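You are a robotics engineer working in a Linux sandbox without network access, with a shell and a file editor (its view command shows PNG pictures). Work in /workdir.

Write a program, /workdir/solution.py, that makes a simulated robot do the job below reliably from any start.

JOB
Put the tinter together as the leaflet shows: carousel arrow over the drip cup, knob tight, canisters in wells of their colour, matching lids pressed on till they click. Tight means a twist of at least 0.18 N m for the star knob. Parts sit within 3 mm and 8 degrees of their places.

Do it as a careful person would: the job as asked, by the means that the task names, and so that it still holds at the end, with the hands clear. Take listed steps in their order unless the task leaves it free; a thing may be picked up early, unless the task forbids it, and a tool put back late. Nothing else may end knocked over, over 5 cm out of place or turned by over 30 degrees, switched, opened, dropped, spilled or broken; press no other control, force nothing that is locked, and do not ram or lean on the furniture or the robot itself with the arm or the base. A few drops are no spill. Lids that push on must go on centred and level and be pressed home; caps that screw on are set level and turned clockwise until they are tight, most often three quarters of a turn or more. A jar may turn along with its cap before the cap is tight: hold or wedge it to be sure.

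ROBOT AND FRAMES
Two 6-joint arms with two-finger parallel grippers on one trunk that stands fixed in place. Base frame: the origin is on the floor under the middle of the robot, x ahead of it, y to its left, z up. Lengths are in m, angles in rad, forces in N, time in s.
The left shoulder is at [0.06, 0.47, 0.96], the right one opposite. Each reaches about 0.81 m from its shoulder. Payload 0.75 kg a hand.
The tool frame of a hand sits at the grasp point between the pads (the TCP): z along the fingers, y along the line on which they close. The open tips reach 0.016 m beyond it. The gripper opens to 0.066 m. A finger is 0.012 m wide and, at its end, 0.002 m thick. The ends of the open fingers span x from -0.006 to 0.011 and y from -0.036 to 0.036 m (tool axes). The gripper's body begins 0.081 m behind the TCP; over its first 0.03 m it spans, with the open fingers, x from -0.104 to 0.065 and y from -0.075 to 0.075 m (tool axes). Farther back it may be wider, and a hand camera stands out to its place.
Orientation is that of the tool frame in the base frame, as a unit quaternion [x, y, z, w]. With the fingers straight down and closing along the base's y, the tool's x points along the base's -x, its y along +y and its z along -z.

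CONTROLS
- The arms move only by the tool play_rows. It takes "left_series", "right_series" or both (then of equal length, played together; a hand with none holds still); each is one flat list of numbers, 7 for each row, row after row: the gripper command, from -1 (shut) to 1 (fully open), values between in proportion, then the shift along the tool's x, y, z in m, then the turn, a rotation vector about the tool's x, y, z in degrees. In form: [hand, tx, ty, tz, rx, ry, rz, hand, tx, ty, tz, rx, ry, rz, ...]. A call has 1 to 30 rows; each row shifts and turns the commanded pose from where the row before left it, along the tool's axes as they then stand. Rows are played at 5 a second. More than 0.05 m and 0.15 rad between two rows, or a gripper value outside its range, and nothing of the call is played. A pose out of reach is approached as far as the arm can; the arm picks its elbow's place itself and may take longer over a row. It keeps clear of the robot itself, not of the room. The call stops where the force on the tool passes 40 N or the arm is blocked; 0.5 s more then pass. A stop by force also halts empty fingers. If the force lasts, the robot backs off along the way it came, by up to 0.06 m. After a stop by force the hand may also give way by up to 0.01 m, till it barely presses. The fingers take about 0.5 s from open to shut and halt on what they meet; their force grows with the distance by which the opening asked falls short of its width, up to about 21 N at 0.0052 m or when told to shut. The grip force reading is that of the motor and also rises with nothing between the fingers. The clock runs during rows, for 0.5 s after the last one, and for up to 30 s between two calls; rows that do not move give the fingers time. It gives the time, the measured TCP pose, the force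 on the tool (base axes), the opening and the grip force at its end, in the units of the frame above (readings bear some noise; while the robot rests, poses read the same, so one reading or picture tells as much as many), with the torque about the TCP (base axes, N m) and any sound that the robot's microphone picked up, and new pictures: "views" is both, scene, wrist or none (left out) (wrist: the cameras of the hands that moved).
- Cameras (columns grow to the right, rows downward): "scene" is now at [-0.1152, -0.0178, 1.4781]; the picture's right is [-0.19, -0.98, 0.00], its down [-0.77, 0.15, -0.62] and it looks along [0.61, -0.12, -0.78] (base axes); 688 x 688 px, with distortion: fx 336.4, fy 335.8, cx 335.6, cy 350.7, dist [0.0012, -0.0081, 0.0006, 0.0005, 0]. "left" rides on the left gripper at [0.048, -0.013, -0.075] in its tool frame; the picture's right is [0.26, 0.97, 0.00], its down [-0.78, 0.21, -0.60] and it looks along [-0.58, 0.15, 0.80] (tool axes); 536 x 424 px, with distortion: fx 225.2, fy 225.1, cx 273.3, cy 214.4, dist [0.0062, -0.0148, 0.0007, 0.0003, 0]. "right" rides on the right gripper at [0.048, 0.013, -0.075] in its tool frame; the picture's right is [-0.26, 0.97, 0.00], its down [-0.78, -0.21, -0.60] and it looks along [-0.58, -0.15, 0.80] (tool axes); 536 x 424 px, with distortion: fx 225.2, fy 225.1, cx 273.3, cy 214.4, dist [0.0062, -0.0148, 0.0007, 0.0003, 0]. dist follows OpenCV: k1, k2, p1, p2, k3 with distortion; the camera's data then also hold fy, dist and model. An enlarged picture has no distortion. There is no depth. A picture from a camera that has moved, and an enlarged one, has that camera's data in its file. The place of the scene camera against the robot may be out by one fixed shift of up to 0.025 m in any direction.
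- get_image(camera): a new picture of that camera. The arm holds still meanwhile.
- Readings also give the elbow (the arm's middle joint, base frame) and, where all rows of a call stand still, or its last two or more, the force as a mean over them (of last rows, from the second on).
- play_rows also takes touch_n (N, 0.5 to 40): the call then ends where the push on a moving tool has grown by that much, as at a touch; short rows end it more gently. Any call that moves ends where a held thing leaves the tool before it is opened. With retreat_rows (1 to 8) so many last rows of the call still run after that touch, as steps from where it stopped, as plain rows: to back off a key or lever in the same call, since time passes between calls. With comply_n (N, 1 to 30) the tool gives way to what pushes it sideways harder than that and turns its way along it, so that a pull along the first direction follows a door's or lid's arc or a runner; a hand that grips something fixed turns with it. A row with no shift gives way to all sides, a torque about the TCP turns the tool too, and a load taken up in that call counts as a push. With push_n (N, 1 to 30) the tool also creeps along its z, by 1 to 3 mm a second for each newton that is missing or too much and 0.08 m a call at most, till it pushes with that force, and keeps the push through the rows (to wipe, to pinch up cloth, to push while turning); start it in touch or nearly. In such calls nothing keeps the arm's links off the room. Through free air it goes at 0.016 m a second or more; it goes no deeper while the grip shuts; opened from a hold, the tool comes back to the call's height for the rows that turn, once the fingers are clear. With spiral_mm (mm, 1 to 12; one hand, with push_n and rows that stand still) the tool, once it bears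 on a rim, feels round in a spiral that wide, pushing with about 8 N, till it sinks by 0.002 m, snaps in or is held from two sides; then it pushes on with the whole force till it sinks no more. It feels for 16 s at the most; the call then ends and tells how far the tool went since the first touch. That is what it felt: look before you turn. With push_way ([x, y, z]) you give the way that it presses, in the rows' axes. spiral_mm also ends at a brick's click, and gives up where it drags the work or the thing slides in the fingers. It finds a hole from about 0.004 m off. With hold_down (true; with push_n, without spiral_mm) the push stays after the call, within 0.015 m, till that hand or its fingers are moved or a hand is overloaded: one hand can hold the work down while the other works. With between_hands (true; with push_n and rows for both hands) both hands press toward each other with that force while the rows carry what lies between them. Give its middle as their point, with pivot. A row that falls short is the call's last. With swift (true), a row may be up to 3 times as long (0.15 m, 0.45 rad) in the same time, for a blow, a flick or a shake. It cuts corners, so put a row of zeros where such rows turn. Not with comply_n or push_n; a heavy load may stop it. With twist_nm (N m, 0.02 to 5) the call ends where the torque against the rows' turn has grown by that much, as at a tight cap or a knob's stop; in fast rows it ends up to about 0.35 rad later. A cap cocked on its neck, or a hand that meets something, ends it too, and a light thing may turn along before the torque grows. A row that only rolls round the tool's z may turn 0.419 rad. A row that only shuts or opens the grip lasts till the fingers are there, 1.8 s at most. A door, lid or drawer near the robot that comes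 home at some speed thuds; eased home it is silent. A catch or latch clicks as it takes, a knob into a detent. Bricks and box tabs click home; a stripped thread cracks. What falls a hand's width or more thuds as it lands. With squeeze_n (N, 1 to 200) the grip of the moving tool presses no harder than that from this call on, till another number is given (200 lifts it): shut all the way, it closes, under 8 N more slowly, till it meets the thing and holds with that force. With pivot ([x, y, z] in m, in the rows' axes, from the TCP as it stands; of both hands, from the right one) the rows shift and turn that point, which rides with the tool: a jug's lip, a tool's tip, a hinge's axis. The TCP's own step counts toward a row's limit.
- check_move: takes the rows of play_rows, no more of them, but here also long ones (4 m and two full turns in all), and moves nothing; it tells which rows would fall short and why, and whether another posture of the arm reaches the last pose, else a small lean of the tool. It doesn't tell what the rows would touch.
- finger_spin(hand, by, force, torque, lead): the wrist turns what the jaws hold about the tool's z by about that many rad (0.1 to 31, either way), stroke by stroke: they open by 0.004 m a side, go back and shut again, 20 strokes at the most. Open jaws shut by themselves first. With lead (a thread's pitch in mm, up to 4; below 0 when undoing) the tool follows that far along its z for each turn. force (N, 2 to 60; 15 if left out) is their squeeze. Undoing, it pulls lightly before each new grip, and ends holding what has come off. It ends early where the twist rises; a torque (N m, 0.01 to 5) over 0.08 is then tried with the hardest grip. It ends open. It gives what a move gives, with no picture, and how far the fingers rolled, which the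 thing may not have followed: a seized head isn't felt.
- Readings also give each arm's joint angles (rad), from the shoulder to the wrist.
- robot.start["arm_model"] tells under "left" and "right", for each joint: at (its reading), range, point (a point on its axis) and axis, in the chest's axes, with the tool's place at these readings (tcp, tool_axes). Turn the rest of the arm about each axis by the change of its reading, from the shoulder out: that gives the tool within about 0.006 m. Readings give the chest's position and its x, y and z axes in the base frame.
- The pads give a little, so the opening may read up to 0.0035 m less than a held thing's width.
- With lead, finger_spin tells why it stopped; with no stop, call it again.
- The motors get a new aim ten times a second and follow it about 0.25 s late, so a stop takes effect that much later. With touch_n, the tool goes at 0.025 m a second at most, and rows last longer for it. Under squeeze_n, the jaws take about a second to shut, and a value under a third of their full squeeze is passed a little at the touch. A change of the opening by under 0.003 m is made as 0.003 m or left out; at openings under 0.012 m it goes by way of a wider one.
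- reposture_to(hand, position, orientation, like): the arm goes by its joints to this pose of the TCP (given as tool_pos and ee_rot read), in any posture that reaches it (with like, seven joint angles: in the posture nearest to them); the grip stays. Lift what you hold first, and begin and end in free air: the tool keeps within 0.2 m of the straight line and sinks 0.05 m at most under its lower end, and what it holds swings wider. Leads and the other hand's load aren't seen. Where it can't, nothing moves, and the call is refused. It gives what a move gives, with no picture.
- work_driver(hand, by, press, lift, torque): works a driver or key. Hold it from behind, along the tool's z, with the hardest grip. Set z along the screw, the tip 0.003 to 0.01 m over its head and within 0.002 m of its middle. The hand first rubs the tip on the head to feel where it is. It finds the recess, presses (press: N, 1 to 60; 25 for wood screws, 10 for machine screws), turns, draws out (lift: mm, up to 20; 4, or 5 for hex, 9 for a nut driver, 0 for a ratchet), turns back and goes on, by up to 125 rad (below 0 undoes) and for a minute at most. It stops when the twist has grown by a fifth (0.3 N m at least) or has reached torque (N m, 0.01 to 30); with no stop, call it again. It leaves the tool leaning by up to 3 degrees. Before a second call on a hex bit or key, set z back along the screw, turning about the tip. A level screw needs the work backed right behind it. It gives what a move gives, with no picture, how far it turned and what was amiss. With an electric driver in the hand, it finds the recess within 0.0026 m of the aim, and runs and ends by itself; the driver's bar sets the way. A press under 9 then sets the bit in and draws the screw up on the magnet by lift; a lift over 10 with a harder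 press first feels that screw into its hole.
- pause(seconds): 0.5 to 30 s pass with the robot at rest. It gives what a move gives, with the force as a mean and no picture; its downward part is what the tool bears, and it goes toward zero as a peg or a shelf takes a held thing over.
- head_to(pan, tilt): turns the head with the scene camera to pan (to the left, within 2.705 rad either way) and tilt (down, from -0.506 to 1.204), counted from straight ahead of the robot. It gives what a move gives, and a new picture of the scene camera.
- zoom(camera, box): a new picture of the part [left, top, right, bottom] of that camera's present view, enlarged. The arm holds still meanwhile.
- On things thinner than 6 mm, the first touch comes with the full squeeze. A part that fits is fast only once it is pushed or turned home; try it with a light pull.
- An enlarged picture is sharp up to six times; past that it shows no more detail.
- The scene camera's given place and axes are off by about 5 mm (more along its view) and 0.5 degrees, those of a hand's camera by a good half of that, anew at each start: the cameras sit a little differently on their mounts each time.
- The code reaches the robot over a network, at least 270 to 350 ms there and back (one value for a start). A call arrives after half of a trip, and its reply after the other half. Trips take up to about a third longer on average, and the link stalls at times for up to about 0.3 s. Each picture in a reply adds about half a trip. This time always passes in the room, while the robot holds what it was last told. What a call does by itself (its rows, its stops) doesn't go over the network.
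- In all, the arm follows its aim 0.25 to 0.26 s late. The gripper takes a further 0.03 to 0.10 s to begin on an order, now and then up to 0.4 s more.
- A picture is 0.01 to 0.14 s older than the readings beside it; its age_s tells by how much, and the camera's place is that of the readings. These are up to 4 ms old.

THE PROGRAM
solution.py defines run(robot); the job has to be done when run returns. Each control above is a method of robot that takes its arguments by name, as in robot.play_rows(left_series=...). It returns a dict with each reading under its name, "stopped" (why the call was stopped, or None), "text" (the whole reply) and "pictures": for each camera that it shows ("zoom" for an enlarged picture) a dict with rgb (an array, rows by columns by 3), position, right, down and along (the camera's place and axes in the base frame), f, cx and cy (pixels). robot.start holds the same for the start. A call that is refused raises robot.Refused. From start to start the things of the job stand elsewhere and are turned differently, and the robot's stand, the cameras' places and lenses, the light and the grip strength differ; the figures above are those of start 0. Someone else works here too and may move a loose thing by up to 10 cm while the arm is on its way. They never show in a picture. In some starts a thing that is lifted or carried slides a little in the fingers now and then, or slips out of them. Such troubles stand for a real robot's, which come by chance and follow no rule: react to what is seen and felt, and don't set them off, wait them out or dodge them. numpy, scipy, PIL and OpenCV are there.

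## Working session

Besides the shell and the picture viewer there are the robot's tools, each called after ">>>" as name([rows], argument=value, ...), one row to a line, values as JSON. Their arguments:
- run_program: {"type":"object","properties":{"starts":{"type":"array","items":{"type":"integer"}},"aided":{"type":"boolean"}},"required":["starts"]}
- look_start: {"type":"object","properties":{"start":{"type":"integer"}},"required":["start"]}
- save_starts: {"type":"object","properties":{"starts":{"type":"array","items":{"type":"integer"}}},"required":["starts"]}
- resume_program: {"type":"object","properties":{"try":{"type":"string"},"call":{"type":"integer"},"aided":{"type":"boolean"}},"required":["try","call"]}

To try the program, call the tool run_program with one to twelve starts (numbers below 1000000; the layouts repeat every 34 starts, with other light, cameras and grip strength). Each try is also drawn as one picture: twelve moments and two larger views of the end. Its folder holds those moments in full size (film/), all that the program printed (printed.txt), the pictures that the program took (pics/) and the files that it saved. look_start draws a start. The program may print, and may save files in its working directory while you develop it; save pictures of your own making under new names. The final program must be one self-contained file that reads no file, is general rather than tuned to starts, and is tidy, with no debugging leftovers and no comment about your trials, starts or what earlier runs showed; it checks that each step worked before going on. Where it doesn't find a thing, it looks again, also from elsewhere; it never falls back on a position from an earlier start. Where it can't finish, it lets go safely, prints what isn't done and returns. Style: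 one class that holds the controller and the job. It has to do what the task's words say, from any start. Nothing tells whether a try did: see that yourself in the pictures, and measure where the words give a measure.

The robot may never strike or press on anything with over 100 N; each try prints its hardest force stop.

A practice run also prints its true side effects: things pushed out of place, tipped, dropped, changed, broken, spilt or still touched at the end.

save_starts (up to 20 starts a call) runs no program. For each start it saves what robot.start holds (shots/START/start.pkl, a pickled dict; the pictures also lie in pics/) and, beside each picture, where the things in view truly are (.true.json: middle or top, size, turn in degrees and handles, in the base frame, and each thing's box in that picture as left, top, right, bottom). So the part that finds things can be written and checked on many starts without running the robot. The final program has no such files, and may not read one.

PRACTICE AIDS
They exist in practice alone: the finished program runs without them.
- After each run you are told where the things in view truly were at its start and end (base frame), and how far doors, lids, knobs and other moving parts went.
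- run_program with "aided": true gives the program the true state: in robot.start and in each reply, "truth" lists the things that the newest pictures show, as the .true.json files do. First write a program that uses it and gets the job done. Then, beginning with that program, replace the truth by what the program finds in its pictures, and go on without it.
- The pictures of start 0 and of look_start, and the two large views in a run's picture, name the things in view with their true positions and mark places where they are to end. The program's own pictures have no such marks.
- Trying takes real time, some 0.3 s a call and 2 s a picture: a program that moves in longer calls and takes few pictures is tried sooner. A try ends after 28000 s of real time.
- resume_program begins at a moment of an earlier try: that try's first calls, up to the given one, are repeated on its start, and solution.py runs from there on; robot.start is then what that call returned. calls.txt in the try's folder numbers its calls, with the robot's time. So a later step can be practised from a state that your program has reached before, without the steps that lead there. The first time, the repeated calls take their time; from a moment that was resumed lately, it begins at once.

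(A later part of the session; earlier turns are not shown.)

```bash
cd /workdir && cat src/c_vision.py src/d_search.py
```

```text
# ---------------------------------------------------------------- edge matching

def view_of(picture):
    """An undistorted picture with its pinhole data and the camera's pose as the robot gives it."""
    focal = np.array([picture['f'], picture.get('fy', picture['f'])])
    centre = np.array([picture['cx'], picture['cy']])
    rgb = np.ascontiguousarray(picture['rgb'])
    blind = np.zeros(rgb.shape[:2], np.uint8)
    if picture.get('dist') is not None:
        lens = np.array([[focal[0], 0, centre[0]], [0, focal[1], centre[1]], [0, 0, 1]])
        dist = np.array(picture['dist'], float)
        rgb = cv2.undistort(rgb, lens, dist)
        blind = (cv2.undistort(blind + 255, lens, dist) < 250).astype(np.uint8)
    blind[[0, -1]] = blind[:, [0, -1]] = 1
    axes = np.column_stack([picture['right'], picture['down'], picture['along']])
    return Record(rgb=cv2.GaussianBlur(rgb.astype(np.float32), (0, 0), 0.6), focal=focal, centre=centre, slopes={},
                  blind=cv2.dilate(blind, np.ones((7, 7), np.uint8)),
                  given=pose(picture['position'], Rotation.from_matrix(axes).as_matrix()))


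def project(view, camera, points):
    local = carry(inverse(camera), points)
    return local[..., :2] / np.maximum(local[..., 2:], 1e-4) * view.focal + view.centre


def rays(view, camera, pixels):
    """Unit directions through the pixels."""
    flat = (np.asarray(pixels, float) - view.centre) / view.focal
    ways = np.concatenate([flat, np.ones_like(flat[..., :1])], -1) @ camera[:3, :3].T
    return ways / np.linalg.norm(ways, axis=-1, keepdims=True)


def mask_fingers(view, mount, width, pieces=(FINGER, KNUCKLE), margin=0.8 * MM):
    """Marks as blind what the fingers hide from the camera at this mount."""
    for piece in pieces:
        for side in (1, -1):
            corners = (piece * MM + [0, width / 2, 0]) * [1, side, 1]
            hull = cv2.convexHull(np.clip(project(view, mount, corners), -2e4, 2e4).astype(np.int32))
            cv2.fillConvexPoly(view.blind, hull, 1)
            cv2.polylines(view.blind, [hull], True, 1, int(4 + 20 * margin * view.focal[0]))


def tone(rgb):
    """Colour on a scale where differences don't depend on exposure or colour cast."""
    return np.log(np.asarray(rgb, np.float32) + 25)


def cast_on_shape(form, origin, ways):
    """Distance and colour of the first face that each ray meets."""
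    depth, colour = np.full(len(ways), np.inf), np.zeros((len(ways), 3))
    rows = np.arange(len(ways))
    if len(form.faces):
        cx, cy, r0, z0, r1, z1, gap_x, gap_y, gap_cos = form.faces.T
        ox, oy, oz = origin[0] - cx, origin[1] - cy, origin[2] - z0
        dx, dy, dz = ways.T[:, :, None]
        flat = z0 == z1
        slope = (r1 - r0) / np.where(flat, 1, z1 - z0)
        radius = r0 + slope * oz
        a, b = dx * dx + dy * dy - (slope * dz) ** 2, ox * dx + oy * dy - radius * slope * dz
        root = np.sqrt(b * b - a * (ox * ox + oy * oy - radius * radius))
        best = np.full(a.shape, np.inf)
        for t in ((-b - root) / a, (-b + root) / a):
            t = np.where(flat, -oz / dz, t)
            x, y = ox + t * dx, oy + t * dy
            r = np.hypot(x, y)
            share = np.where(flat, (r - r0) / (r1 - r0), (oz + t * dz) / (z1 - z0))
            met = (t > 0) & (share >= 0) & (share <= 1) & (x * gap_x + y * gap_y <= gap_cos * r)
            best = np.where(met & (t < best), t, best)
        first = best.argmin(1)
        depth, colour = best[rows, first], form.colours[first]
    for normals, offsets, colours in form.prisms:
        rate = ways @ normals.T
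        t = (offsets - normals @ origin) / rate
        enter = np.where(rate < 0, t, -np.inf)
        first = enter.argmax(1)
        enter = enter[rows, first]
        met = (enter > 0) & (enter < np.where(rate > 0, t, np.inf).min(1)) & (enter < depth)
        depth[met], colour[met] = enter[met], colours[first[met]]
    return depth, colour


def cast(bodies, origin, ways):
    """Distance, colour and index of the body (-1 for the table) that each ray meets first."""
    with np.errstate(all='ignore'):
        depth = np.where(ways[:, 2] < 0, (TABLE_Z - origin[2]) / ways[:, 2], 10.0) + 1e-4
        colour, owner = np.tile(np.array(PAINT['table'], float), (len(ways), 1)), np.full(len(ways), -1)
        for index, thing in enumerate(bodies):
            middle = carry(thing.pose, thing.shape.middle) - origin
            near = np.flatnonzero(middle @ middle - (ways @ middle) ** 2 < thing.shape.reach ** 2)
            if len(near):
                t, paint = cast_on_shape(thing.shape, carry(inverse(thing.pose), origin), ways[near] @ thing.pose[:3, :3])
                first = t < depth[near]
                depth[near[first]], colour[near[first]], owner[near[first]] = t[first], paint[first], index
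    return depth, colour, owner


def outline(form, eye, spacing):
    """Points and tangents along the edges and silhouettes of a shape, seen from eye in its own frame."""
    points, tangents = [], []
    for cx, cy, r, z, gap_x, gap_y, gap_cos in form.circles:
        angles = np.linspace(0, 2 * np.pi, int(np.clip(2 * np.pi * r / spacing, 12, 160)), endpoint=False)
        angles = angles[np.cos(angles) * gap_x + np.sin(angles) * gap_y < gap_cos - 0.03]
        c, s = np.cos(angles), np.sin(angles)
        points.append(np.c_[cx + r * c, cy + r * s, z + 0 * c])
        tangents.append(np.c_[-s, c, 0 * c])
    lines = list(form.lines)
    for cx, cy, r0, z0, r1, z1, gap_x, gap_y, gap_cos in form.faces[form.faces[:, 3] != form.faces[:, 5]]:
        cosine = (r0 + (r1 - r0) / (z1 - z0) * (eye[2] - z0)) / max(np.hypot(eye[0] - cx, eye[1] - cy), 1e-9)
        if abs(cosine) < 1:
            for angle in np.arctan2(eye[1] - cy, eye[0] - cx) + np.array([1, -1]) * np.arccos(cosine):
                c, s = np.cos(angle), np.sin(angle)
                if c * gap_x + s * gap_y < gap_cos:
                    lines.append(np.array([[cx + r0 * c, cy + r0 * s, z0], [cx + r1 * c, cy + r1 * s, z1]]))
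    for start, end in lines:
        length = np.linalg.norm(end - start)
        count = min(int(length * np.linalg.norm(np.cross(end - start, eye - start))
                        / (length * np.linalg.norm(eye - start)) / spacing), 40)
        points.append(start + np.outer((np.arange(count) + 1) / (count + 1), end - start))
        tangents.append(np.tile((end - start) / length, (count, 1)))
    return np.vstack(points), np.vstack(tangents)


def visible_edges(view, camera, bodies, wanted, pitch=5.0):
    """Edge samples of the wanted bodies that the view should show, with the change of tone across each."""
    eye, (height, width) = camera[:3, 3], view.blind.shape
    found = []
    for index in wanted:
        thing = bodies[index]
        middle = carry(inverse(camera) @ thing.pose, thing.shape.middle)
        bound = (np.maximum(view.centre, [width, height] - view.centre) / view.focal) * middle[2]
        if middle[2] < -thing.shape.reach or np.any(np.abs(middle[:2]) > bound + 2 * thing.shape.reach):
            continue
        local, tangents = outline(thing.shape, carry(inverse(thing.pose), eye), pitch * np.linalg.norm(middle) / view.focal[0])
        points = carry(thing.pose, local)
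        pixels = project(view, camera, points)
        along = project(view, camera, points + 1e-4 * tangents @ thing.pose[:3, :3].T) - pixels
        keep = np.all((pixels > 0) & (pixels < [width - 1, height - 1]), 1) & ((points - eye) @ camera[:3, 2] > 0.02)
        keep[keep] = view.blind[pixels[keep, 1].astype(int), pixels[keep, 0].astype(int)] == 0
        normals = along[keep, ::-1] * [-1, 1] / np.linalg.norm(along[keep], axis=1)[:, None]
        found.append((np.full(keep.sum(), index), local[keep], points[keep], pixels[keep], normals))
    if not found:
        found = [(np.zeros(0, int), np.zeros((0, 3)), np.zeros((0, 3)), np.zeros((0, 2)), np.zeros((0, 2)))]
    owner, local, points, pixels, normals = (np.concatenate(column) for column in zip(*found))
    sides = pixels + np.array([-1.6, -0.15, 0.15, 1.6])[:, None, None] * normals
    depth, colour, _ = cast(bodies, eye, rays(view, camera, sides.reshape(-1, 2)))
    depth, tones = depth.reshape(4, -1), tone(colour).reshape(4, -1, 3)
    distance = np.linalg.norm(points - eye, axis=1)
    change = tones[3] - tones[0]
    clean = np.linalg.norm(change - (tones[2] - tones[1]), axis=1) < 0.5 * np.linalg.norm(change, axis=1)
    keep = (depth[1:3].max(0) > distance - 0.7 * MM) & (np.abs(depth[1:3] - distance).min(0) < 4 * MM)
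    keep &= (depth.min(0) > distance - 12 * MM) & clean & (np.linalg.norm(change, axis=1) > 0.25)
    return Record(owner=owner[keep], local=local[keep], points=points[keep], pixels=pixels[keep], normals=normals[keep],
                  change=change[keep])


def some(edges, chosen):
    return Record(**{name: column[chosen] for name, column in vars(edges).items()})


def likeness(seen, expected):
    """0 to 1: how well a change of tone agrees with the expected one; shadows make brightness count for less."""
    seen, expected = (change - 0.6 * change.mean(-1, keepdims=True) for change in (seen, expected))
    size = np.linalg.norm(expected, axis=-1)
    along = np.sum(seen * expected, -1) / size
    agreement = np.clip(along / (np.linalg.norm(seen, axis=-1) + 0.01), 0, 1)
    return agreement ** 6 * np.clip(along / size / 0.5, 0, 1)


def edge_scores(view, pixels, normals, change, blur):
    """Mean likeness of the edges for each row of trial pixels (trials x edges x 2), on a blurred picture."""
    if blur not in view.slopes:
        soft = cv2.GaussianBlur(tone(view.rgb), (0, 0), blur)
        view.slopes[blur] = [cv2.Sobel(soft, cv2.CV_32F, k, 1 - k, scale=0.2 * np.hypot(blur, 1)) for k in (1, 0)]
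    scores = []
    normals = np.broadcast_to(normals, pixels.shape).astype(np.float32)
    for part in np.array_split(np.arange(len(pixels)), len(pixels) // 4000 + 1):
        where = pixels[part].astype(np.float32)
        dx, dy = (cv2.remap(slope, where, None, cv2.INTER_NEAREST) for slope in view.slopes[blur])
        scores.append(likeness(dx * normals[part, :, :1] + dy * normals[part, :, 1:], change).mean(1))
    return np.concatenate(scores)


def image_motion(view, camera, points, pivot):
    """Pixel motion (points x 2 x 6) of the points when they are shifted and turned about the pivot."""
    local = carry(inverse(camera), points)
    by_shift = np.zeros((len(points), 2, 3))
    by_shift[:, 0, 0] = by_shift[:, 1, 1] = 1
    by_shift[:, :, 2] = -local[:, :2] / local[:, 2:]
    by_shift = (by_shift * view.focal[:, None] / local[:, 2, None, None]) @ camera[:3, :3].T
    return np.concatenate([by_shift, np.cross((points - pivot)[:, None], by_shift)], 2)


def rough_step(view, camera, edges, pivot, doubt):
    """The step of these edges about the pivot that suits the picture best: a narrowing random search."""
    dice = np.random.default_rng(0)
    edges = some(edges, dice.permutation(len(edges.owner))[:220])
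    if len(edges.owner) < 8:
        return np.zeros(6)
    motion = image_motion(view, camera, edges.points, pivot) @ doubt
    reach = np.median(np.linalg.norm(motion, axis=(1, 2)))
    trials = np.vstack([np.zeros(6), 1.3 * dice.standard_normal((1200, 6))])
    for narrowing in (0.4, 0.2, 0.1, 0):
        blur = float(np.clip(2 ** np.round(np.log2(reach * (narrowing + 0.05) * 0.5)), 1, 4))
        pixels = edges.pixels + np.einsum('nij,tj->tni', motion, trials, optimize=True)
        scores = edge_scores(view, pixels, edges.normals, edges.change, blur)
        best = trials[np.argsort(-scores * np.exp(-0.01 * np.sum(trials ** 2, 1)))[:10]]
        trials = np.vstack([best, np.repeat(best, 50, 0) + narrowing * dice.standard_normal((500, 6))])
    return doubt @ best[0]


def match_edges(view, edges, reach):
    """For each sample, the offset along its normal to the likeliest edge in the picture, and its likeness."""
    if not len(edges.owner):
        return np.zeros(0), np.zeros(0)
    offsets = np.arange(-reach - 3, reach + 3.1, 0.5)
    across = edges.normals[:, None, ::-1] * [-1, 1]
    where = edges.pixels[:, None] + offsets[:, None] * edges.normals[:, None]
    profile = sum(cv2.remap(view.rgb, (where + k * across).astype(np.float32), None, cv2.INTER_LINEAR,
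                            borderMode=cv2.BORDER_REPLICATE) for k in (-1.2, 0, 1.2)) / 3
    tones = tone(profile)
    like = likeness(tones[:, 10:-2] - tones[:, 2:-10], edges.change[:, None])
    rise = np.sum((profile[:, 2:] - profile[:, :-2]) * edges.change[:, None], 2)
    before, here, after = rise[:, 4:-6], rise[:, 5:-5], rise[:, 6:-4]
    peak = (here >= before) & (here > after) & (here > 0)
    offsets = offsets[6:-6]
    strength = np.sqrt(np.abs(here) / (np.abs(here).max(1, keepdims=True) + 1e-6))
    best = np.argmax(peak * like * strength / (1 + (offsets / reach) ** 2), 1)
    at = np.arange(len(best)), best
    bend = np.minimum(before[at] + after[at] - 2 * here[at], -1e-6)
    return offsets[best] + np.clip(0.25 * (before[at] - after[at]) / bend, -0.5, 0.5), like[at] * peak[at]


def fit(views, camera, camera_spread, bodies, spreads, reaches=(5, 3, 2)):
    """Refines the camera's pose and those of the bodies in spreads (index -> spread) on the views' edges.

    Bodies are changed in place and get .seen (edge samples) and .support (the share that matched).
    Returns the camera's pose and its covariance."""
    wanted = list(spreads)
    scale = block_diag(camera_spread, *spreads.values())
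    starts, camera_start = [bodies[i].pose for i in wanted], camera
    state = np.zeros(len(scale))
    for reach in reaches:
        rows, gaps, likes, owners = [np.zeros((0, len(scale)))], [[]], [[]], [[]]
        for view in views:
            edges = visible_edges(view, camera, bodies, wanted)
            gap, like = match_edges(view, edges, reach)
            row = np.zeros((len(gap), len(scale)))
            row[:, :6] = -np.einsum('ni,nij->nj', edges.normals, image_motion(view, camera, edges.points, camera[:3, 3]))
            for k, index in enumerate(wanted, 1):
                own = edges.owner == index
                motion = image_motion(view, camera, edges.points[own], bodies[index].pose[:3, 3])
                row[own, 6 * k:6 * k + 6] = np.einsum('ni,nij->nj', edges.normals[own], motion)
            for column, part in zip((rows, gaps, likes, owners), (row @ scale, gap, like, edges.owner)):
                column.append(part)
        rows, gaps, likes, owners = map(np.concatenate, (rows, gaps, likes, owners))
        step = np.zeros(len(scale))
        for width in np.geomspace(reach, max(0.2 * reach, 0.5), 6):
            weights = likes * (likes > 0.15) / (1 + ((gaps - rows @ step) / width) ** 2) ** 2
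            system = (rows.T * weights) @ rows + np.eye(len(scale))
            step = np.linalg.solve(system, rows.T @ (weights * gaps) - state)
        state += step
        moves = (scale @ state).reshape(-1, 6)
        camera = nudged(camera_start, moves[0])
        for index, start, move in zip(wanted, starts, moves[1:]):
            bodies[index].pose = nudged(start, move)
    good = (np.abs(gaps - rows @ step) < 1.0) & (likes > 0.25)
    for index in wanted:
        own = owners == index
        bodies[index].seen, bodies[index].support = own.sum(), good[own].sum() / max(own.sum(), 1)
    return camera, camera_spread @ np.linalg.inv(system)[:6, :6] @ camera_spread.T


def find_mount(view, mount, width):
    """The camera's true pose in the tool frame, from the outline of the fingers, and the share that matched."""
    aloft = pose([0, 0, 2], rotation([np.pi, 0, 0]))
    fingers = [body(name, aloft @ pose([0, side * width / 2, 0])) for name, side in (('finger', 1), ('other finger', -1))]
    mask_fingers(view, mount, width, [KNUCKLE], 3 * MM)
    camera, _ = fit([view], aloft @ mount, spread(2, 2, 2, .2, .2, .2), fingers, dict.fromkeys((0, 1), FIXED),
                    reaches=(12, 6, 3, 2))
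    return inverse(aloft) @ camera, min(finger.support for finger in fingers)


# ---------------------------------------------------------------- finding parts on the table

def panorama(views):
    """One wide view from several enlargements by the same camera."""
    first = views[0]
    camera, corners = first.given, []
    for view in views:
        height, width = view.blind.shape
        ways = rays(view, view.given, [(0, 0), (width, 0), (0, height), (width, height)])
        corners.append(project(first, camera, camera[:3, 3] + ways))
    low, high = np.min(corners, (0, 1)), np.max(corners, (0, 1))
    width, height = (high - low).astype(int)
    whole = Record(rgb=np.zeros((height, width, 3), np.float32), blind=np.ones((height, width), np.uint8),
                   focal=first.focal, centre=first.centre - low, given=camera, slopes={})
    for view, corner in zip(views, corners):
        frame = np.float32([(0, 0), (1, 0), (0, 1), (1, 1)]) * np.float32(view.blind.shape[::-1])
        warp = cv2.getPerspectiveTransform(frame, np.float32(corner - low))
        new = (cv2.warpPerspective(1 - view.blind, warp, (width, height)) > 0) & (whole.blind > 0)
        rgb = cv2.warpPerspective(view.rgb, warp, (width, height))
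        if np.any(whole.blind == 0):
            both = (cv2.warpPerspective(1 - view.blind, warp, (width, height)) > 0) & ~new
            rgb *= whole.rgb[both].mean(0) / rgb[both].mean(0) if both.any() else 1
        whole.rgb[new], whole.blind[new] = rgb[new], 0
    return whole


def table_spots(pitch, ahead=(0.22, 0.86), aside=(-0.72, 0.60)):
    x, y = np.meshgrid(np.arange(*ahead, pitch), np.arange(*aside, pitch))
    return np.c_[x.ravel(), y.ravel(), np.full(x.size, TABLE_Z)]


def tint(rgb):
    """Hue and brightness, on scales where a difference of 1 means another paint."""
    rgb = np.asarray(rgb, np.float32) + 12
    light = rgb.sum(-1, keepdims=True)
    return np.concatenate([rgb / light / 0.1, np.log(light) / 0.75], -1)


def resemblance(seen, expected):
    """0 to 1: how alike two tints are."""
    return 1 / (1 + 0.7 * np.sum((seen - expected) ** 2, -1)) ** 2


def sampled(image, pixels):
    column, row = np.moveaxis(np.clip(pixels + 0.5, 0, np.array(image.shape[1::-1]) - 1).astype(int), -1, 0)
    return image[row, column]


def balance(view, camera):
    """Gives the view its tints, corrected for exposure and colour cast by the colour of the table."""
    rgb = np.where(view.blind[..., None], np.nan, view.rgb)
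    table = np.nanmedian(sampled(rgb, project(view, camera, table_spots(0.01, (0.28, 0.7), (-0.5, 0.4)))), 0)
    view.tints = tint(rgb * (PAINT['table'] / table))


def patch_round(view, camera, thing, count=56):
    """A square grid of pixels that covers the body."""
    middle = carry(thing.pose, thing.shape.middle)
    half = 1.2 * thing.shape.reach * view.focal[0] / carry(inverse(camera), middle)[2]
    steps = np.linspace(-half, half, count)
    return project(view, camera, middle) + np.stack(np.meshgrid(steps, steps), -1).reshape(-1, 2)


def telling(tints):
    """Which of these tints can be told from the table's."""
    return resemblance(tints, tint(PAINT['table'])) < 0.5


def swatches(view, camera, thing, count=56):
    """Points on a body, the more the more telling its paint, points just round it, and the tints expected there."""
    ways = rays(view, camera, patch_round(view, camera, thing, count))
    depth, colour, owner = cast([thing], camera[:3, 3], ways)
    apart, nearest = distance_transform_edt(owner.reshape(count, count) < 0, return_indices=True)
    points = camera[:3, 3] + ways * depth.reshape(count, count)[tuple(nearest)].reshape(-1, 1)
    dice, tints = np.random.default_rng(0), tint(colour)
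    weights = telling(tints) * (1 - resemblance(tints, tint(PAINT['table']))) ** 2
    inside = dice.choice(len(ways), (24, 3), p=weights / weights.sum(dtype=float))
    chosen = np.c_[inside, dice.choice(np.flatnonzero((apart > 1.5) & (apart < 4)), 24)].ravel()
    return points[chosen], tints[chosen]


def likely_poses(view, camera, name, rest, yaws, spots):
    """Yields poses on the table for a shape that rests like this, first those whose colours best suit the picture.

    A yaw of None stands for a round shape."""
    eye, scored = camera[:3, 3], []
    bearings = np.arctan2(*(spots - eye)[:, 1::-1].T)
    middle = np.linalg.norm(project(view, camera, spots) - np.array(view.blind.shape[::-1]) / 2, axis=1).argmin()
    for yaw in yaws:
        turns = bearings if yaw is None else np.full(len(spots), yaw)
        stand = upright(spots[middle], turns[middle])
        points, tints = swatches(view, camera, body(name, stand @ rest))
        left = np.arange(len(spots))
        for used in (16, len(points)):
            left = left[:len(spots) // 15 + 200] if used > 16 else left
            x, y, z = carry(inverse(stand), points[:used]).T
            c, s = np.cos(turns[left, None]), np.sin(turns[left, None])
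            places = spots[left, None] + np.stack([c * x - s * y, s * x + c * y, z + 0 * c], -1)
            alike = resemblance(sampled(view.tints, project(view, camera, places)), tints[:used])
            shown = np.sum(~np.isnan(alike), 1)
            scores = np.nansum(np.log(0.05 + alike), 1) / np.maximum(shown, 1) - 9 * (shown < 0.35 * used)
            left, scores = left[np.argsort(-scores)], np.sort(scores)[::-1]
        scored.append(np.c_[scores, spots[left], turns[left]])
    scored = np.vstack(scored)
    while len(scored):
        best = scored[scored[:, 0].argmax()]
        yield upright(best[1:4], best[4]) @ rest
        scored = scored[np.linalg.norm(scored[:, 1:4] - best[1:4], axis=1) > 0.022]


def best_turn(view, camera, known, thing):
    """The pose of a body, turned about its own axis to where its edges best suit the picture."""
    scores = {}
    for turn in np.arange(0, TURN_PERIOD[thing.kind], 7.5 * DEG):
        trial = body(thing.name, thing.pose @ upright([0, 0, 0], turn))
        edges = visible_edges(view, camera, known + [trial], [len(known)], 2.5)
        gaps, likes = match_edges(view, edges, 3)
        scores[turn] = np.sum(likes / (1 + (gaps / 2) ** 2) - 0.2)
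    return thing.pose @ upright([0, 0, 0], max(scores, key=scores.get))


def colour_support(view, camera, bodies, index):
    """How well the picture shows the body's colours where they differ from the table's."""
    pixels = patch_round(view, camera, bodies[index], 40)
    _, colour, owner = cast(bodies, camera[:3, 3], rays(view, camera, pixels))
    seen = sampled(view.tints, pixels)
    own = (owner == index) & telling(tint(colour)) & ~np.isnan(seen[:, 0])
    return resemblance(seen[own], tint(colour[own])).sum() / max(own.sum(), 5)


def search(view, camera, known, name, count=1, rest=np.eye(4), spots=None):
    """Bodies of this name that the view shows on the table beside the known ones, the likeliest first."""
    kind, large = name.split()[-1], SHAPES[name].reach > 0.08
    if spots is None:
        spots = table_spots(0.007, (0.6, 0.86), (-0.25, 0.35)) if kind == 'leaflet' else table_spots(0.007 if large else 0.003)
    yaws = {'leaflet': range(-20, 21, 5), 'base': range(-40, 41, 10), 'carousel': range(0, 360, 20)}.get(kind)
    if yaws is None and tilt_of(rest) > 0.3:
        yaws = range(0, 360, 15)
    found, doubt = [], spread(12, 12, 0, 0, 0, 6) if large else spread(3, 3, 0, 0, 0, 5)
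    frames = likely_poses(view, camera, name, rest, [None] if yaws is None else np.array(yaws) * DEG, spots)
    free = (frame for frame in frames if not any(clash(body(name, frame), other) for other in known))
    for frame in islice(free, 2 * count + 3):
        thing = body(name, frame)
        bodies, index = known + [thing], len(known)
        if large:
            edges = visible_edges(view, camera, bodies, [index], 3)
            thing.pose = nudged(frame, rough_step(view, camera, edges, frame[:3, 3], doubt))
        fit([view], camera, FIXED, bodies, {index: doubt}, (6, 3, 2))
        if yaws is None and kind in TURN_PERIOD and thing.support > 0.3:
            thing.pose = best_turn(view, camera, known, thing)
            fit([view], camera, FIXED, bodies, {index: doubt}, (3, 2))
        thing.score = thing.support * min(thing.seen / 25, 1) * colour_support(view, camera, bodies, index)
        found.append(thing)
    chosen = []
    for thing in sorted(found, key=lambda other: -other.score):
        if len(chosen) < count and thing.score > (0.05 if large else 0.15) and not any(clash(thing, other) for other in known + chosen):
            chosen.append(thing)
    return chosen


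def clash(one, other):
    """Whether the middle of one body lies within the other's bounds, or nearly."""
    gaps = carry(inverse(other.pose) @ one.pose, one.shape.middle * UP) - other.shape.middle
    return np.all(np.abs(gaps) < other.shape.half * [0.7, 0.7, 1] + [0.008, 0.008, one.shape.half[2]])
```

```bash
cd /workdir && cat src/e_arm.py src/f_plan.py
```

```text
# ---------------------------------------------------------------- arm geometry

TRUNK_FRONT, TRUNK_TOP = 0.21, 0.845
SOFTNESS = np.array([15, 2.8, 3.0, 14, 8, 0]) * 1e-3
FRICTION = np.array([5, 3, 7, 2.4, 1.9, 4.7]) * 1e-3
FIRST_DOUBT = block_diag(np.eye(6) * 2.3 * DEG, spread(14, 14, 5, .7, .7, .7), spread(1.5, 1.5, 1.5, .7, .7, .7)) ** 2
DRIFT = block_diag(np.eye(6) * 0.04 * DEG, spread(.5, .5, .4, 0, 0, 0), spread(0, 0, 0, .08, .08, .08)) ** 2


def about_y(angle):
    c, s = np.cos(angle), np.sin(angle)
    return np.array([[c, 0, s], [0, 1, 0], [-s, 0, c]])


def about_z(angle):
    c, s = np.cos(angle), np.sin(angle)
    return np.array([[c, -s, 0], [s, c, 0], [0, 0, 1]])


def leaning(heading, lean):
    """Tool axes for fingers that lean out toward the heading and close level, the camera on top."""
    return about_z(heading + np.pi) @ about_y(np.pi + lean)


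def linkage(model, chest):
    """Lengths and limits of an arm from the robot's own model; its dummy third joint is left out."""
    points, at = np.array(model['point']), model['at']
    upper = points[3] - points[1]
    return Record(shoulder=points[1] + chest, sense=np.sign(model['axis'][0][2]), upper=np.linalg.norm(upper),
                  crook=np.arcsin(np.cross(UP, upper) @ model['axis'][1] / np.linalg.norm(upper)) - at[1],
                  fore=np.linalg.norm(points[5] - points[3]), hand=np.linalg.norm(model['tcp'] - points[5]),
                  limits=np.delete(model['range'], 2, 0))


def forward(link, q):
    """Tool pose, elbow and wrist for six joint angles."""
    waist = about_z(link.sense * q[0])
    elbow = link.shoulder + waist @ about_y(q[1] + link.crook) @ UP * link.upper
    fore = waist @ about_y(q[1] + q[2])
    wrist = elbow + fore @ UP * link.fore
    axes = fore @ about_z(link.sense * q[3]) @ about_y(q[4]) @ about_z(link.sense * q[5])
    return pose(wrist + axes @ UP * link.hand, axes), elbow, wrist


def joints_for(link, tool):
    """Joint angles for a tool pose, one set for each way to hold the wrist; none if it is out of reach."""
    reach = tool[:3, 3] - tool[:3, 2] * link.hand - link.shoulder
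    span = np.linalg.norm(reach)
    if not 0.12 < span < link.upper + link.fore:
        return []
    waist, slope = np.arctan2(reach[1], reach[0]), np.arccos(reach[2] / span)
    upper = slope - np.arccos((span ** 2 + link.upper ** 2 - link.fore ** 2) / (2 * span * link.upper))
    fore = slope + np.arccos((span ** 2 + link.fore ** 2 - link.upper ** 2) / (2 * span * link.fore))
    rest = (about_z(waist) @ about_y(fore)).T @ tool[:3, :3]
    rolls = link.sense * np.array([np.arctan2(rest[1, 2], rest[0, 2]), np.arctan2(rest[2, 1], -rest[2, 0])])
    start, pitch = [link.sense * waist, upper - link.crook, fore - upper + link.crook], np.arccos(np.clip(rest[2, 2], -1, 1))
    return [np.array([*start, rolls[0], pitch, rolls[1]]),
            np.array([*start, wrapped(rolls[0] + np.pi), -pitch, wrapped(rolls[1] + np.pi)])]


def nearest(postures, like):
    if not postures:
        raise RuntimeError('a pose is out of reach')
    return min((like + wrapped(q - like) for q in postures), key=lambda q: np.abs(q - like).sum())


def true_tool(arm, q, error=None):
    """Where the tool truly is at these readings, given the errors of the joints, the mounting and the hand."""
    error = arm.error if error is None else error
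    return nudged(forward(arm.link, q + error[:6])[0], error[6:12], arm.link.shoulder) @ nudged(np.eye(4), error[12:])


def readings_for(arm, tool):
    """The joint readings at which the tool truly has this pose."""
    mounting = nudged(np.eye(4), arm.error[6:12], arm.link.shoulder)
    nominal = inverse(mounting) @ tool @ inverse(nudged(np.eye(4), arm.error[12:]))
    return [q - arm.error[:6] for q in joints_for(arm.link, nominal)]


def calibrate(arm, slopes, camera, covariance):
    """Kalman update of the arm's errors from where its camera was found to be."""
    expected = slopes @ arm.doubt @ slopes.T
    gain = arm.doubt @ slopes.T @ np.linalg.inv(expected)
    for _ in range(3):
        arm.error = arm.error + gain @ step_between(true_tool(arm, arm.joints) @ arm.mount, camera)
    arm.doubt = arm.doubt - gain @ (expected - covariance) @ gain.T


def give_and_friction(link, q, load):
    """How far the soft joints give under gravity and a downward load on the tool, and how far friction holds them back."""
    def energy(angles):
        tool, elbow, wrist = forward(link, angles)
        hand = 0.8 * (wrist[2] + 0.08 * tool[2, 2]) + 0.12 * carry(tool, (-0.05, 0, -0.11))[2]
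        return 9.81 * (0.75 * elbow[2] + 0.35 * wrist[2] + hand) + load * tool[2, 3]

    torques = (energy(q) - np.array([energy(q + change) for change in 1e-4 * np.eye(6)])) / 1e-4
    return SOFTNESS * torques, FRICTION + [0, 1.27e-3 * abs(torques[1]), 0, 0, 0, 0]


def awkwardness(link, q):
    """A cost for nearness to joint limits, a straight elbow or a straight wrist; infinite if too near."""
    margins = np.minimum(q - link.limits[:, 0], link.limits[:, 1] - q)
    margins = np.r_[margins - 0.06, q[2] - link.crook - 0.3, abs(q[4]) - 0.2]
    return np.sum((0.08 / (margins + 0.04)) ** 2) if margins.min() > 0 else np.inf


# ---------------------------------------------------------------- room for the hand

def skin(corners, pitch):
    """Points over the faces of the convex solid round the corners (mm)."""
    points = []
    for triangle in corners[ConvexHull(corners).simplices]:
        count = int(np.ptp(triangle, axis=0).max() / pitch * 2) + 1
        points += [np.array([i, j, count - i - j]) @ triangle / count for i in range(count + 1) for j in range(count + 1 - i)]
    cells = np.unique(np.round(np.array(points) / pitch), axis=0, return_index=True)[1]
    return np.vstack([corners, np.array(points)[cells]]) * MM


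FINGER_SKIN = np.vstack([skin(FINGER, 9), skin(KNUCKLE, 14)])
HAND_SKIN = np.vstack([skin(np.array(list(product(*sides)), float), 16) for sides in (
    [(-35, 35), (-85, 85), (-130, -68)], [(-104, -30), (-30, 30), (-140, -81)], [(30, 65), (-40, 40), (-115, -75)])])
PAD = np.array([4, 0, 10]) * MM


def hand_points(arm, q, opening):
    """Points (x, y, z, radius) that fill out the hand and the forearm.

    The fingertips count as a little higher than they are: they are meant to come near what a part stands on."""
    tool = true_tool(arm, q)
    fingers = np.vstack([(FINGER_SKIN + [0, opening / 2, 0]) * [1, side, 1] for side in (1, -1)])
    raised = np.outer(np.clip(0.4 * fingers[:, 2] + 4 * MM, 0, 8 * MM), UP)
    points = np.vstack([carry(tool, fingers) + raised, carry(tool, HAND_SKIN)])
    _, elbow, wrist = forward(arm.link, q + arm.error[:6])
    limb = np.vstack([np.linspace(elbow, wrist, 9), np.linspace(wrist, carry(tool, [0, 0, -0.13]), 3)])
    return np.vstack([np.c_[points, np.zeros(len(points))], np.c_[limb, np.full(len(limb), 0.045)]])


def gaps_to(bodies, points):
    """The least distance of the points (x, y, z, radius) from each body, then from the table and the trunk."""
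    places, radii = points[:, :3], points[:, 3]
    gaps = np.full(len(bodies), 0.05)
    for index, thing in enumerate(bodies):
        local = carry(inverse(thing.pose), places)
        near = np.all(np.abs(local - thing.shape.middle) < thing.shape.half + 0.05 + radii[:, None], 1)
        if near.any():
            x, y, z = local[near].T[:, :, None]
            cx, cy, r0, z0, r1, z1 = thing.shape.faces[thing.shape.faces[:, 5] > thing.shape.faces[:, 3], :6].T
            apart = [np.maximum(np.hypot(x - cx, y - cy) - np.maximum(r0, r1), np.maximum(z0 - z, z - z1))]
            apart += [np.max(local[near] @ normals.T - offsets, 1)[:, None] for normals, offsets, _ in thing.shape.prisms]
            gaps[index] = min(0.05, np.min(np.hstack(apart).min(1) - radii[near]))
    trunk = np.maximum(places[:, 0] - TRUNK_FRONT, places[:, 2] - TRUNK_TOP)
    return np.r_[gaps, np.min(places[:, 2] - radii) - TABLE_Z, np.min(trunk - radii)]


# ---------------------------------------------------------------- choosing grasps

def handling(height, width, mouth, period=None, squeeze=200, weight=0.2):
    """How a kind of part is taken (mm, N): the height and width at which it is gripped, how deep it enters its seat,
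    and the turn after which it looks the same to the fingers (None if it is round)."""
    return Record(height=height * MM, width=width * MM, mouth=mouth * MM, period=period, squeeze=squeeze, weight=weight)


HANDLING = {
    'cup': handling(22, 45.6, 6.7), 'carousel': handling(26, 36, 55, 360 * DEG, weight=2), 'spacer': handling(9, 30, 21),
    'knob': handling(22, 28.4, 12), 'canister': handling(67, 46, 10.6, 360 * DEG, weight=0.7),
    'stirrer': handling(97, 10, 70), 'lid': handling(11, 48, 44), 'plunger': handling(97, 18.8, 55)}
LEANS, HEADINGS = np.arange(0, 61, 10) * DEG, np.arange(0, 360, 10) * DEG
JAW_ROOM, HOVER, LIFT = 16 * MM, 20 * MM, 45 * MM
STOCK = {'carousel': 1, 'base': 1, 'leaflet': 1, **{f'{paint} {kind}': 1 for kind in ('canister', 'lid') for paint in WELL_ANGLES},
         'cup': 1, 'stirrer': 4, 'plunger': 4, 'knob': 1, 'spacer': 1}
LOOSE, SEATED = spread(1.2, 1.2, 0, 0, 0, 3), spread(.5, .5, .2, .1, .1, .5)


def grasp_on(kind, lean, heading):
    """The tool's pose in the frame of the part that it holds."""
    axes = leaning(heading, lean)
    return pose(HANDLING[kind].height * UP - axes @ PAD, axes)


def grasps_at(arm, kind, frame, rise, obstacles):
    """Rows (cost, lean, heading, six joints) for the ways to hold a part at the frame and to lift it by rise."""
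    rows = []
    obstacles = [other for other in obstacles
                 if np.linalg.norm(other.pose[:2, 3] - frame[:2, 3]) < 0.25 + other.shape.reach]
    for lean, heading in product(LEANS, HEADINGS):
        tool = frame @ grasp_on(kind, lean, heading)
        high = readings_for(arm, shifted(tool, rise * UP))
        for q in readings_for(arm, tool) if high else []:
            cost = max(awkwardness(arm.link, q), awkwardness(arm.link, nearest(high, q)))
            if cost < np.inf:
                gaps = gaps_to(obstacles, hand_points(arm, q, HANDLING[kind].width + JAW_ROOM))
                if gaps.min() > 3 * MM:
                    cost += np.sum((7 * MM / gaps) ** 2) + ((lean - 30 * DEG) / (25 * DEG)) ** 2
                    rows.append([cost, lean, heading, *q])
    return np.array(rows).reshape(-1, 9)


def best_pair(kind, takes, puts):
    """The cheapest way to take a part that also serves to put it down: cost, take, put."""
    if not len(takes) or not len(puts):
        return np.inf, None, None
    change = takes[:, None] - puts
    costs = takes[:, :1] + puts[:, 0] + 0.15 * np.sum(change[..., 6:] ** 2, -1)
    costs[np.abs(change[..., 1]) > DEG] = np.inf
    if HANDLING[kind].period:
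        costs[np.abs(wrapped(change[..., 2])) > DEG] = np.inf
    take, put = np.unravel_index(costs.argmin(), costs.shape)
    return costs[take, put], takes[take], puts[put]


def seat_on(host, name):
    """Where a part of this name belongs on its host, and how deep it enters there."""
    kind, angle = name.split()[-1], WELL_ANGLES.get(name.split()[0], 0)
    place = {'cup': (RING_OFFSET, 0, 6), 'carousel': (0, 0, 70), 'spacer': (0, 0, 34), 'knob': (0, 0, 113),
             'canister': (WELL_RADIUS * np.cos(angle), WELL_RADIUS * np.sin(angle), 6.4),
             'stirrer': (0, 0, 4), 'lid': (0, 0, 67.8), 'plunger': (BARREL_OFFSET, 0, 3)}[kind]
    return Record(host=host, local=upright(np.array(place) * MM, angle * (kind == 'canister')), mouth=HANDLING[kind].mouth)
```

```bash
cd /workdir && cat src/g_robot.py src/h_job.py
```

```text
# ---------------------------------------------------------------- the robot and its job

class Assembler:
    """Drives both arms, keeps the map of the table and works through the leaflet."""

    def __init__(self, robot):
        self.robot, self.things, self.arms = robot, [], []
        self.scene_error = np.eye(4)
        start = robot.start
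        for name, side in (('left', 1), ('right', -1)):
            self.arms.append(Record(
                name=name, link=linkage(start['arm_model'][name], np.array(start['chest position'])),
                rest=pose([0.34, 0.48 * side, 1.08], leaning(-50 * DEG * side, 45 * DEG)), parked=False,
                mount=inverse(self.read_tool(start, name)) @ view_of(start['pictures'][name]).given,
                error=np.zeros(18), doubt=FIRST_DOUBT, bias=np.zeros(6), aim=None, jaws=1.0, held=None, grip=None))
        self.note(start)

    # ---- moving

    @staticmethod
    def read_tool(reply, name):
        return pose(reply[name + '_tool_pos'], Rotation.from_quat(reply[name + '_ee_rot']).as_matrix())

    def note(self, reply):
        """Takes the readings of a reply."""
        for arm in self.arms:
            rough = np.delete(reply[arm.name + '_joint angles'], 2)
            arm.joints = nearest(joints_for(arm.link, self.read_tool(reply, arm.name)) or [rough], rough)
            arm.width = reply[arm.name + '_gripper_width']
            self.follow(arm)
        return reply

    @staticmethod
    def follow(arm):
        arm.tool = true_tool(arm, arm.joints)
        if arm.held:
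            arm.held.pose = arm.tool @ arm.grip

    @staticmethod
    def aim_for(arm, q, way, push=0.0):
        """The joints to command so that the arm, moving this way and pushing down so hard, comes to rest at q."""
        give, friction = give_and_friction(arm.link, q, (HANDLING[arm.held.kind].weight if arm.held else 0) - push)
        return q - give + friction * np.clip(way / 2e-3, -1, 1) + arm.bias

    @staticmethod
    def rows_to(arm, joints):
        """Rows that take the commanded pose to that of these joints."""
        start, goal, rows = arm.aim, forward(arm.link, joints)[0], []
        step = step_between(start, goal)
        count = int(max(np.linalg.norm(step[:3]) / 0.045, np.linalg.norm(step[3:]) / 0.145)) + 1
        for share in np.arange(1, count + 1) / count:
            change = inverse(arm.aim) @ nudged(start, step * share)
            rows.append([arm.jaws, *change[:3, 3], *rotation_vector(change) / DEG])
            arm.aim = nudged(start, step * share)
        return rows

    def play(self, arm, rows, **options):
        arm.parked = False
        for first in range(0, len(rows), 30):
            series = [float(value) for row in rows[first:first + 30] for value in row]
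            reply = self.note(self.robot.play_rows(**{arm.name + '_series': series}, **options))
            if reply['stopped']:
                self.say('STOP', reply['stopped'])  # dev
                arm.aim = self.read_tool(reply, arm.name)
                break
        return reply

    def glide(self, arm, *goals, pace=0.02, push=0.0, free=True, **options):
        """Moves the tool through the goals on straight lines, by pace for each row. In free air it learns from the miss."""
        tool, q, rows = arm.tool, arm.joints, []
        for goal in goals:
            step = step_between(tool, goal)
            count = int(max(np.linalg.norm(step[:3]) / pace, np.linalg.norm(step[3:]) / 0.125)) + 1
            for share in np.arange(1, count + 1) / count:
                before, q = q, nearest(readings_for(arm, nudged(tool, step * share)), q)
                rows += self.rows_to(arm, self.aim_for(arm, q, (q - before) * count, push))
            tool = goal
        reply = self.play(arm, rows + [[arm.jaws, 0, 0, 0, 0, 0, 0]], **options)
        self.trace('glide', arm, q, (q - before) * count, free, goal)  # dev
        if free and not reply['stopped']:
            arm.bias = arm.bias + 0.3 * np.clip(q - arm.joints, -0.01, 0.01)
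        return reply

    def set_jaws(self, arm, width, **options):
        arm.jaws = float(np.clip((width + 0.3 * MM) / (33 * MM) - 1, -1, 1)) if width else -1.0
        return self.play(arm, [[arm.jaws, 0, 0, 0, 0, 0, 0]], **options)

    def swing(self, arm, q, splits=2):
        """Goes to q by the joints; where the robot refuses the whole way, in halves."""
        aim = self.aim_for(arm, q, q - arm.joints)
        tool = forward(arm.link, aim)[0]
        try:
            reply = self.note(self.robot.reposture_to(
                hand=arm.name, position=tool[:3, 3].tolist(), orientation=Rotation.from_matrix(tool[:3, :3]).as_quat().tolist(),
                like=np.insert(aim, 2, 0).tolist()))
        except self.robot.Refused as refusal:
            self.say('refused', refusal)  # dev
            if not splits:
                raise RuntimeError(f'the {arm.name} arm finds no way: {refusal}') from refusal
            self.swing(arm, (arm.joints + q) / 2, splits - 1)
            return self.swing(arm, q, splits - 1)
        arm.aim, arm.parked = tool, False
        if reply['stopped']:
            arm.aim = self.read_tool(reply, arm.name)
            raise RuntimeError(f'the {arm.name} arm was stopped: {reply["stopped"]}')

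    def room_at(self, arm, q):
        """The least gap between the arm, with what it holds, and anything else."""
        points = hand_points(arm, q, arm.width)
        if arm.held:
            rims = carry(true_tool(arm, q) @ arm.grip, outline(arm.held.shape, UP, 10 * MM)[0])
            points = np.vstack([points, np.c_[rims, np.zeros(len(rims))]])
        return gaps_to([thing for thing in self.things if thing is not arm.held], points).min()

    @staticmethod
    def raised(arm, q, height):
        """Joints with the tool this much higher: straight up where the arm reaches, else by lifting its shoulder."""
        for lift in np.linspace(0, height / 0.6, 5):
            tool = true_tool(arm, q - lift * np.eye(6)[1])
            postures = readings_for(arm, pose(true_tool(arm, q)[:3, 3] + height * UP, tool[:3, :3]))
            if postures and awkwardness(arm.link, nearest(postures, q)) < np.inf and np.abs(nearest(postures, q) - q).max() < 1:
                return nearest(postures, q)
        return q - height / 0.6 * np.eye(6)[1]

    def travel(self, arm, goal):
        """Goes to the joints of the goal, by way of raised places where that is needed to pass over everything."""
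        start = arm.joints
        ends = [(true_tool(arm, q)[:2, 3], self.room_at(arm, q)) for q in (start, goal)]

        def clear(q):
            place = true_tool(arm, q)[:2, 3]
            wanted = min(0.75 * room - MM + 0.25 * max(np.linalg.norm(place - end) - 0.02, 0) for end, room in ends)
            return self.room_at(arm, q) > min(wanted, 0.028)

        for first, last in sorted(product((0, 0.04, 0.08, 0.13, 0.2, 0.3), repeat=2), key=lambda pair: sum(pair) + max(pair)):
            stops = [start] + [self.raised(arm, q, height) for q, height in ((start, first), (goal, last)) if height] + [goal]
            path = [q for a, b in zip(stops, stops[1:]) for q in np.linspace(a, b, int(np.abs(b - a).sum() / 0.06) + 2)]
            if all(clear(q) for q in path):
                self.say('  travel', first, last)  # dev
                for q in stops[1:]:
                    self.swing(arm, q)
                return
        raise RuntimeError(f'the {arm.name} arm has no free way')

    def park(self, arm):
        if not arm.parked:
            self.travel(arm, min(readings_for(arm, arm.rest), key=lambda q: abs(q[3])))
            arm.parked = True

    # ---- seeing

    def picture(self, camera, box=None):
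        if box is None:
            return view_of(self.robot.get_image(camera=camera)['pictures'][camera])
        return view_of(self.robot.zoom(camera=camera, box=[float(edge) for edge in box])['pictures']['zoom'])

    def table_view(self):
        """The table as the scene camera shows it, in three enlargements."""
        wide = view_of(self.robot.start['pictures']['scene'])
        half, size = 0.36 * wide.focal[0], np.array(wide.blind.shape[::-1])
        middles = np.clip(project(wide, wide.given, [(0.5, y, 0.78) for y in (-0.05, 0.3, -0.4)]), half, size - half)
        return panorama([self.picture('scene', [*middle - half, *middle + half]) for middle in middles])

    def named(self, name):
        return [thing for thing in self.things if thing.name == name]

    def survey(self):
        """Maps the table with both arms out of the way."""
        for arm in self.arms:
            self.park(arm)
        view = self.table_view()
        camera = view.given
        balance(view, camera)
        for name, count in STOCK.items():
            self.things += search(view, camera, self.things, name, count, pose(UP * 6 * MM * (name == 'plunger')))
            if name in ('base', 'spacer'):
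                spreads = dict.fromkeys(range(len(self.things)), spread(20, 20, 0, 0, 0, 5))
                camera, _ = fit([view], camera, spread(0, 0, 15, .5, .5, 0), self.things, spreads, (5, 4, 3, 2))
        places = np.array([plunger.pose[:2, 3] for plunger in self.named('plunger')])
        along = np.linalg.svd(places - places.mean(0))[2][0]
        self.things.append(body('rack', upright([*places.mean(0), TABLE_Z], np.arctan2(along[1], along[0]) + np.pi / 2)))
        self.scene_error = camera @ inverse(view.given)
        self.shown('survey', view, camera)  # dev

    def find_camera(self, arm):
        """Finds how the hand's camera sits, and then where the arm truly is."""
        view = self.picture(arm.name)
        mount, support = find_mount(view, arm.mount, arm.width)
        self.say('mount', arm.name, step_between(arm.mount, mount) * 1e3, support)  # dev
        arm.mount = mount
        self.look(arm)

    def look(self, arm, zoom=None):
        """Corrects the arm, the things in view and the held part's place in the fingers from the hand's camera."""
        views = [self.picture(arm.name)]
        camera = arm.tool @ arm.mount
        if zoom is not None:
            middle = np.clip(project(views[0], camera, zoom), 90, np.array(views[0].blind.shape[::-1]) - 90)
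            views.append(self.picture(arm.name, [*middle - 90, *middle + 90]))
        for view in views:
            mask_fingers(view, arm.mount, arm.width)
        arm.doubt = arm.doubt + DRIFT
        slopes = np.transpose([step_between(camera, true_tool(arm, arm.joints, arm.error + change) @ arm.mount)
                               for change in 1e-5 * np.eye(18)]) / 1e-5
        doubt = np.linalg.cholesky(slopes @ arm.doubt @ slopes.T)
        spreads = {index: SEATED if thing.seat or thing.kind == 'base' else LOOSE for index, thing in enumerate(self.things)
                   if thing is not arm.held and thing.kind != 'leaflet'}
        before = camera  # dev
        if np.linalg.norm(doubt[:3]) > 2 * MM:
            edges = visible_edges(views[0], camera, self.things, spreads)
            camera = nudged(camera, -rough_step(views[0], camera, edges, camera[:3, 3], doubt))
            if arm.held:
                arm.held.pose = camera @ inverse(arm.mount) @ arm.grip
        camera, covariance = fit(views, camera, doubt, self.things, spreads, (7, 4, 2, 2))
        calibrate(arm, slopes, camera, covariance)
        self.follow(arm)
        slid = np.zeros(6)  # dev
        if arm.held:
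            part = arm.held
            old = part.pose  # dev
            axes = np.column_stack([np.cross(arm.tool[:3, 1], part.pose[:3, 2]), arm.tool[:3, 1], part.pose[:3, 2]])
            slide = spread(1.5, .4, 1, .3, 1, 2, axes, -HANDLING[part.kind].height * part.pose[:3, 2])
            fit(views, camera, FIXED, self.things, {self.things.index(part): slide}, (7, 4, 2, 2))
            arm.grip = inverse(arm.tool) @ part.pose
            slid = step_between(old, part.pose)  # dev
        self.looked(arm, views, before, camera, slid)  # dev

    # ---- taking and putting

    def seat_pose(self, seat):
        return seat.local if seat.host is None else seat.host.pose @ seat.local

    def places_for(self, arm, part, seat):
        frame = self.seat_pose(seat)
        others = [thing for thing in self.things if thing is not part]
        return grasps_at(arm, part.kind, frame, seat.mouth + HOVER, others + [body(part.name, frame)])

    def waysides(self, part):
        """Free places where one hand can set the part down for the other, or for a new grip."""
        if part.kind == 'plunger':
            taken = [other.seat.host for other in self.named('plunger') if other.seat]
            return [seat_on(host, 'plunger') for host in self.things if host.kind == 'canister' and host not in taken]
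        spots = table_spots(0.02, (0.3, 0.5), (-0.3, 0.3))
        spots = spots[np.argsort(np.max([np.linalg.norm(spots - arm.link.shoulder, axis=1) for arm in self.arms], 0))]
        others, chosen = [thing for thing in self.things if thing is not part], []
        radius = np.max(np.abs(part.shape.middle[:2]) + part.shape.half[:2])
        ring = np.array([[radius * np.cos(angle), radius * np.sin(angle), z, 0] for angle in HEADINGS for z in (0.005, 0.07)])
        for spot in spots:
            if len(chosen) < 5 and all(np.linalg.norm(spot - other) > 0.05 for other in chosen):
                if gaps_to(others, np.vstack([ring, np.zeros(4)]) + [*spot, 0])[:-2].min() > 0.02:
                    chosen.append(spot)
        return [Record(host=None, local=upright(spot), mouth=0.0) for spot in chosen]

    def plan(self, parts, seat):
        """The next move toward the seat for one of the parts: (cost, arm, part, take, put, seat or wayside)."""
        kind = parts[0].kind
        puts = [self.places_for(arm, parts[0], seat) for arm in self.arms]
        takes = [(arm, part, grasps_at(arm, kind, part.pose, LIFT, self.things)) for arm in self.arms for part in parts]
        moves = [(*best_pair(kind, ways, puts[arm is self.arms[1]]), arm, part, seat) for arm, part, ways in takes]
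        if min(move[0] for move in moves) > 9:
            for wayside in self.waysides(parts[0]):
                tables = [self.places_for(arm, parts[0], wayside) for arm in self.arms]
                for turn in HEADINGS if HANDLING[kind].period else [0]:
                    turned = [ways - turn * np.eye(9)[2] for ways in tables]
                    onward = min(best_pair(kind, *pair)[0] for pair in zip(turned, puts))
                    stop = Record(host=wayside.host, local=wayside.local @ upright([0, 0, 0], turn), mouth=wayside.mouth)
                    for arm, part, ways in takes:
                        cost, take, put = best_pair(kind, ways, turned[arm is self.arms[1]])
                        moves.append((cost + onward + 3, take, put, arm, part, stop))
        best = min(moves, key=lambda move: move[0])
        if best[0] == np.inf:
            raise RuntimeError(f'no hand can bring the {parts[0].name} to its place')
        return best[1:]

    def take(self, arm, part, way):
        """Grips the part and lifts it."""
        data = HANDLING[part.kind]

        def grasp(height=0.0):
            return shifted(part.pose @ grasp_on(part.kind, *way[1:3]), height * UP)

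        self.park(self.arms[arm is self.arms[0]])
        self.travel(arm, nearest(readings_for(arm, grasp(LIFT)), way[3:]))
        self.set_jaws(arm, data.width + JAW_ROOM)
        self.look(arm)
        self.glide(arm, grasp(0.022))
        self.look(arm)
        self.glide(arm, grasp(0.008), grasp(), pace=0.008)
        self.set_jaws(arm, 0, squeeze_n=data.squeeze)
        self.say('  width %.1f' % (arm.width * 1e3), 'miss', step_between(grasp(), arm.tool) * 1e3)  # dev
        grip = inverse(arm.tool) @ part.pose
        point = carry(grip, data.height * UP)
        arm.held, arm.grip = part, nudged(grip, np.array([0, -point[1], 0, 0, 0, 0]))
        part.seat = None
        self.look(arm)
        self.glide(arm, shifted(arm.tool, 0.01 * UP), shifted(arm.tool, LIFT * UP), pace=0.012)
        self.look(arm)

    def offset(self, part, frame):
        return step_between(frame, part.pose)

    def put(self, arm, part, seat, turn, joints):
        """Brings the held part to the seat and lowers it in."""
        def frame():
            return self.seat_pose(seat) @ upright([0, 0, 0], turn)

        def over(height):
            return shifted(frame(), height * UP) @ inverse(arm.grip)

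        self.travel(arm, nearest(readings_for(arm, over(seat.mouth + HOVER)), joints))
        self.look(arm)
        self.glide(arm, over(seat.mouth + 8 * MM))
        self.look(arm)
        self.say('  above', self.offset(part, frame()) * 1e3)  # dev
        for attempt in range(5):
            self.glide(arm, over(seat.mouth + 3 * MM), over(-2 * MM), pace=4 * MM, free=False)
            self.say('  down', self.offset(part, frame()) * 1e3)  # dev
            self.look(arm)
            height = self.offset(part, frame())[2]
            self.say('  seen', self.offset(part, frame()) * 1e3)  # dev
            if height < 2 * MM:
                break
            self.glide(arm, shifted(arm.tool, 5 * MM * UP))
        self.set_jaws(arm, HANDLING[part.kind].width + JAW_ROOM)
        arm.held, part.seat = None, seat if seat.host else None
        self.glide(arm, shifted(arm.tool, LIFT * UP), pace=0.012)
        self.look(arm)
        self.say('  left', self.offset(part, frame()) * 1e3)  # dev

    def fit_part(self, name, host):
        """Brings one loose part of this name to its seat on the host."""
        seat = seat_on(host, name)
        parts = [part for part in self.named(name) if not part.seat]
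        for _ in range(3):
            take, put, arm, part, stop = self.plan(parts, seat)
            self.say(name, arm.name, 'lean/heading', take[1:3] / DEG, put[2] / DEG, 'cost', take[0], put[0], 'final' if stop is seat else stop.local[:3, 3])  # dev
            self.take(arm, part, take)
            self.put(arm, part, stop, 0 if HANDLING[part.kind].period else put[2] - take[2], put[3:])
            if stop is seat:
                return
            parts = [part]

    def prepare(self):
        self.survey()
        for arm in self.arms:
            self.find_camera(arm)

    def steps(self):
        """The leaflet's steps in order: a part's name and the name of what it goes on."""
        steps = [('cup', 'base'), ('carousel', 'base'), ('spacer', 'carousel'), ('knob', 'base')]
        steps += [(paint + ' canister', 'carousel') for paint in WELL_ANGLES]
        for name in ('stirrer', '{} lid', 'plunger'):
            steps += [(name.format(paint), paint + ' canister') for paint in WELL_ANGLES]
        return steps
```

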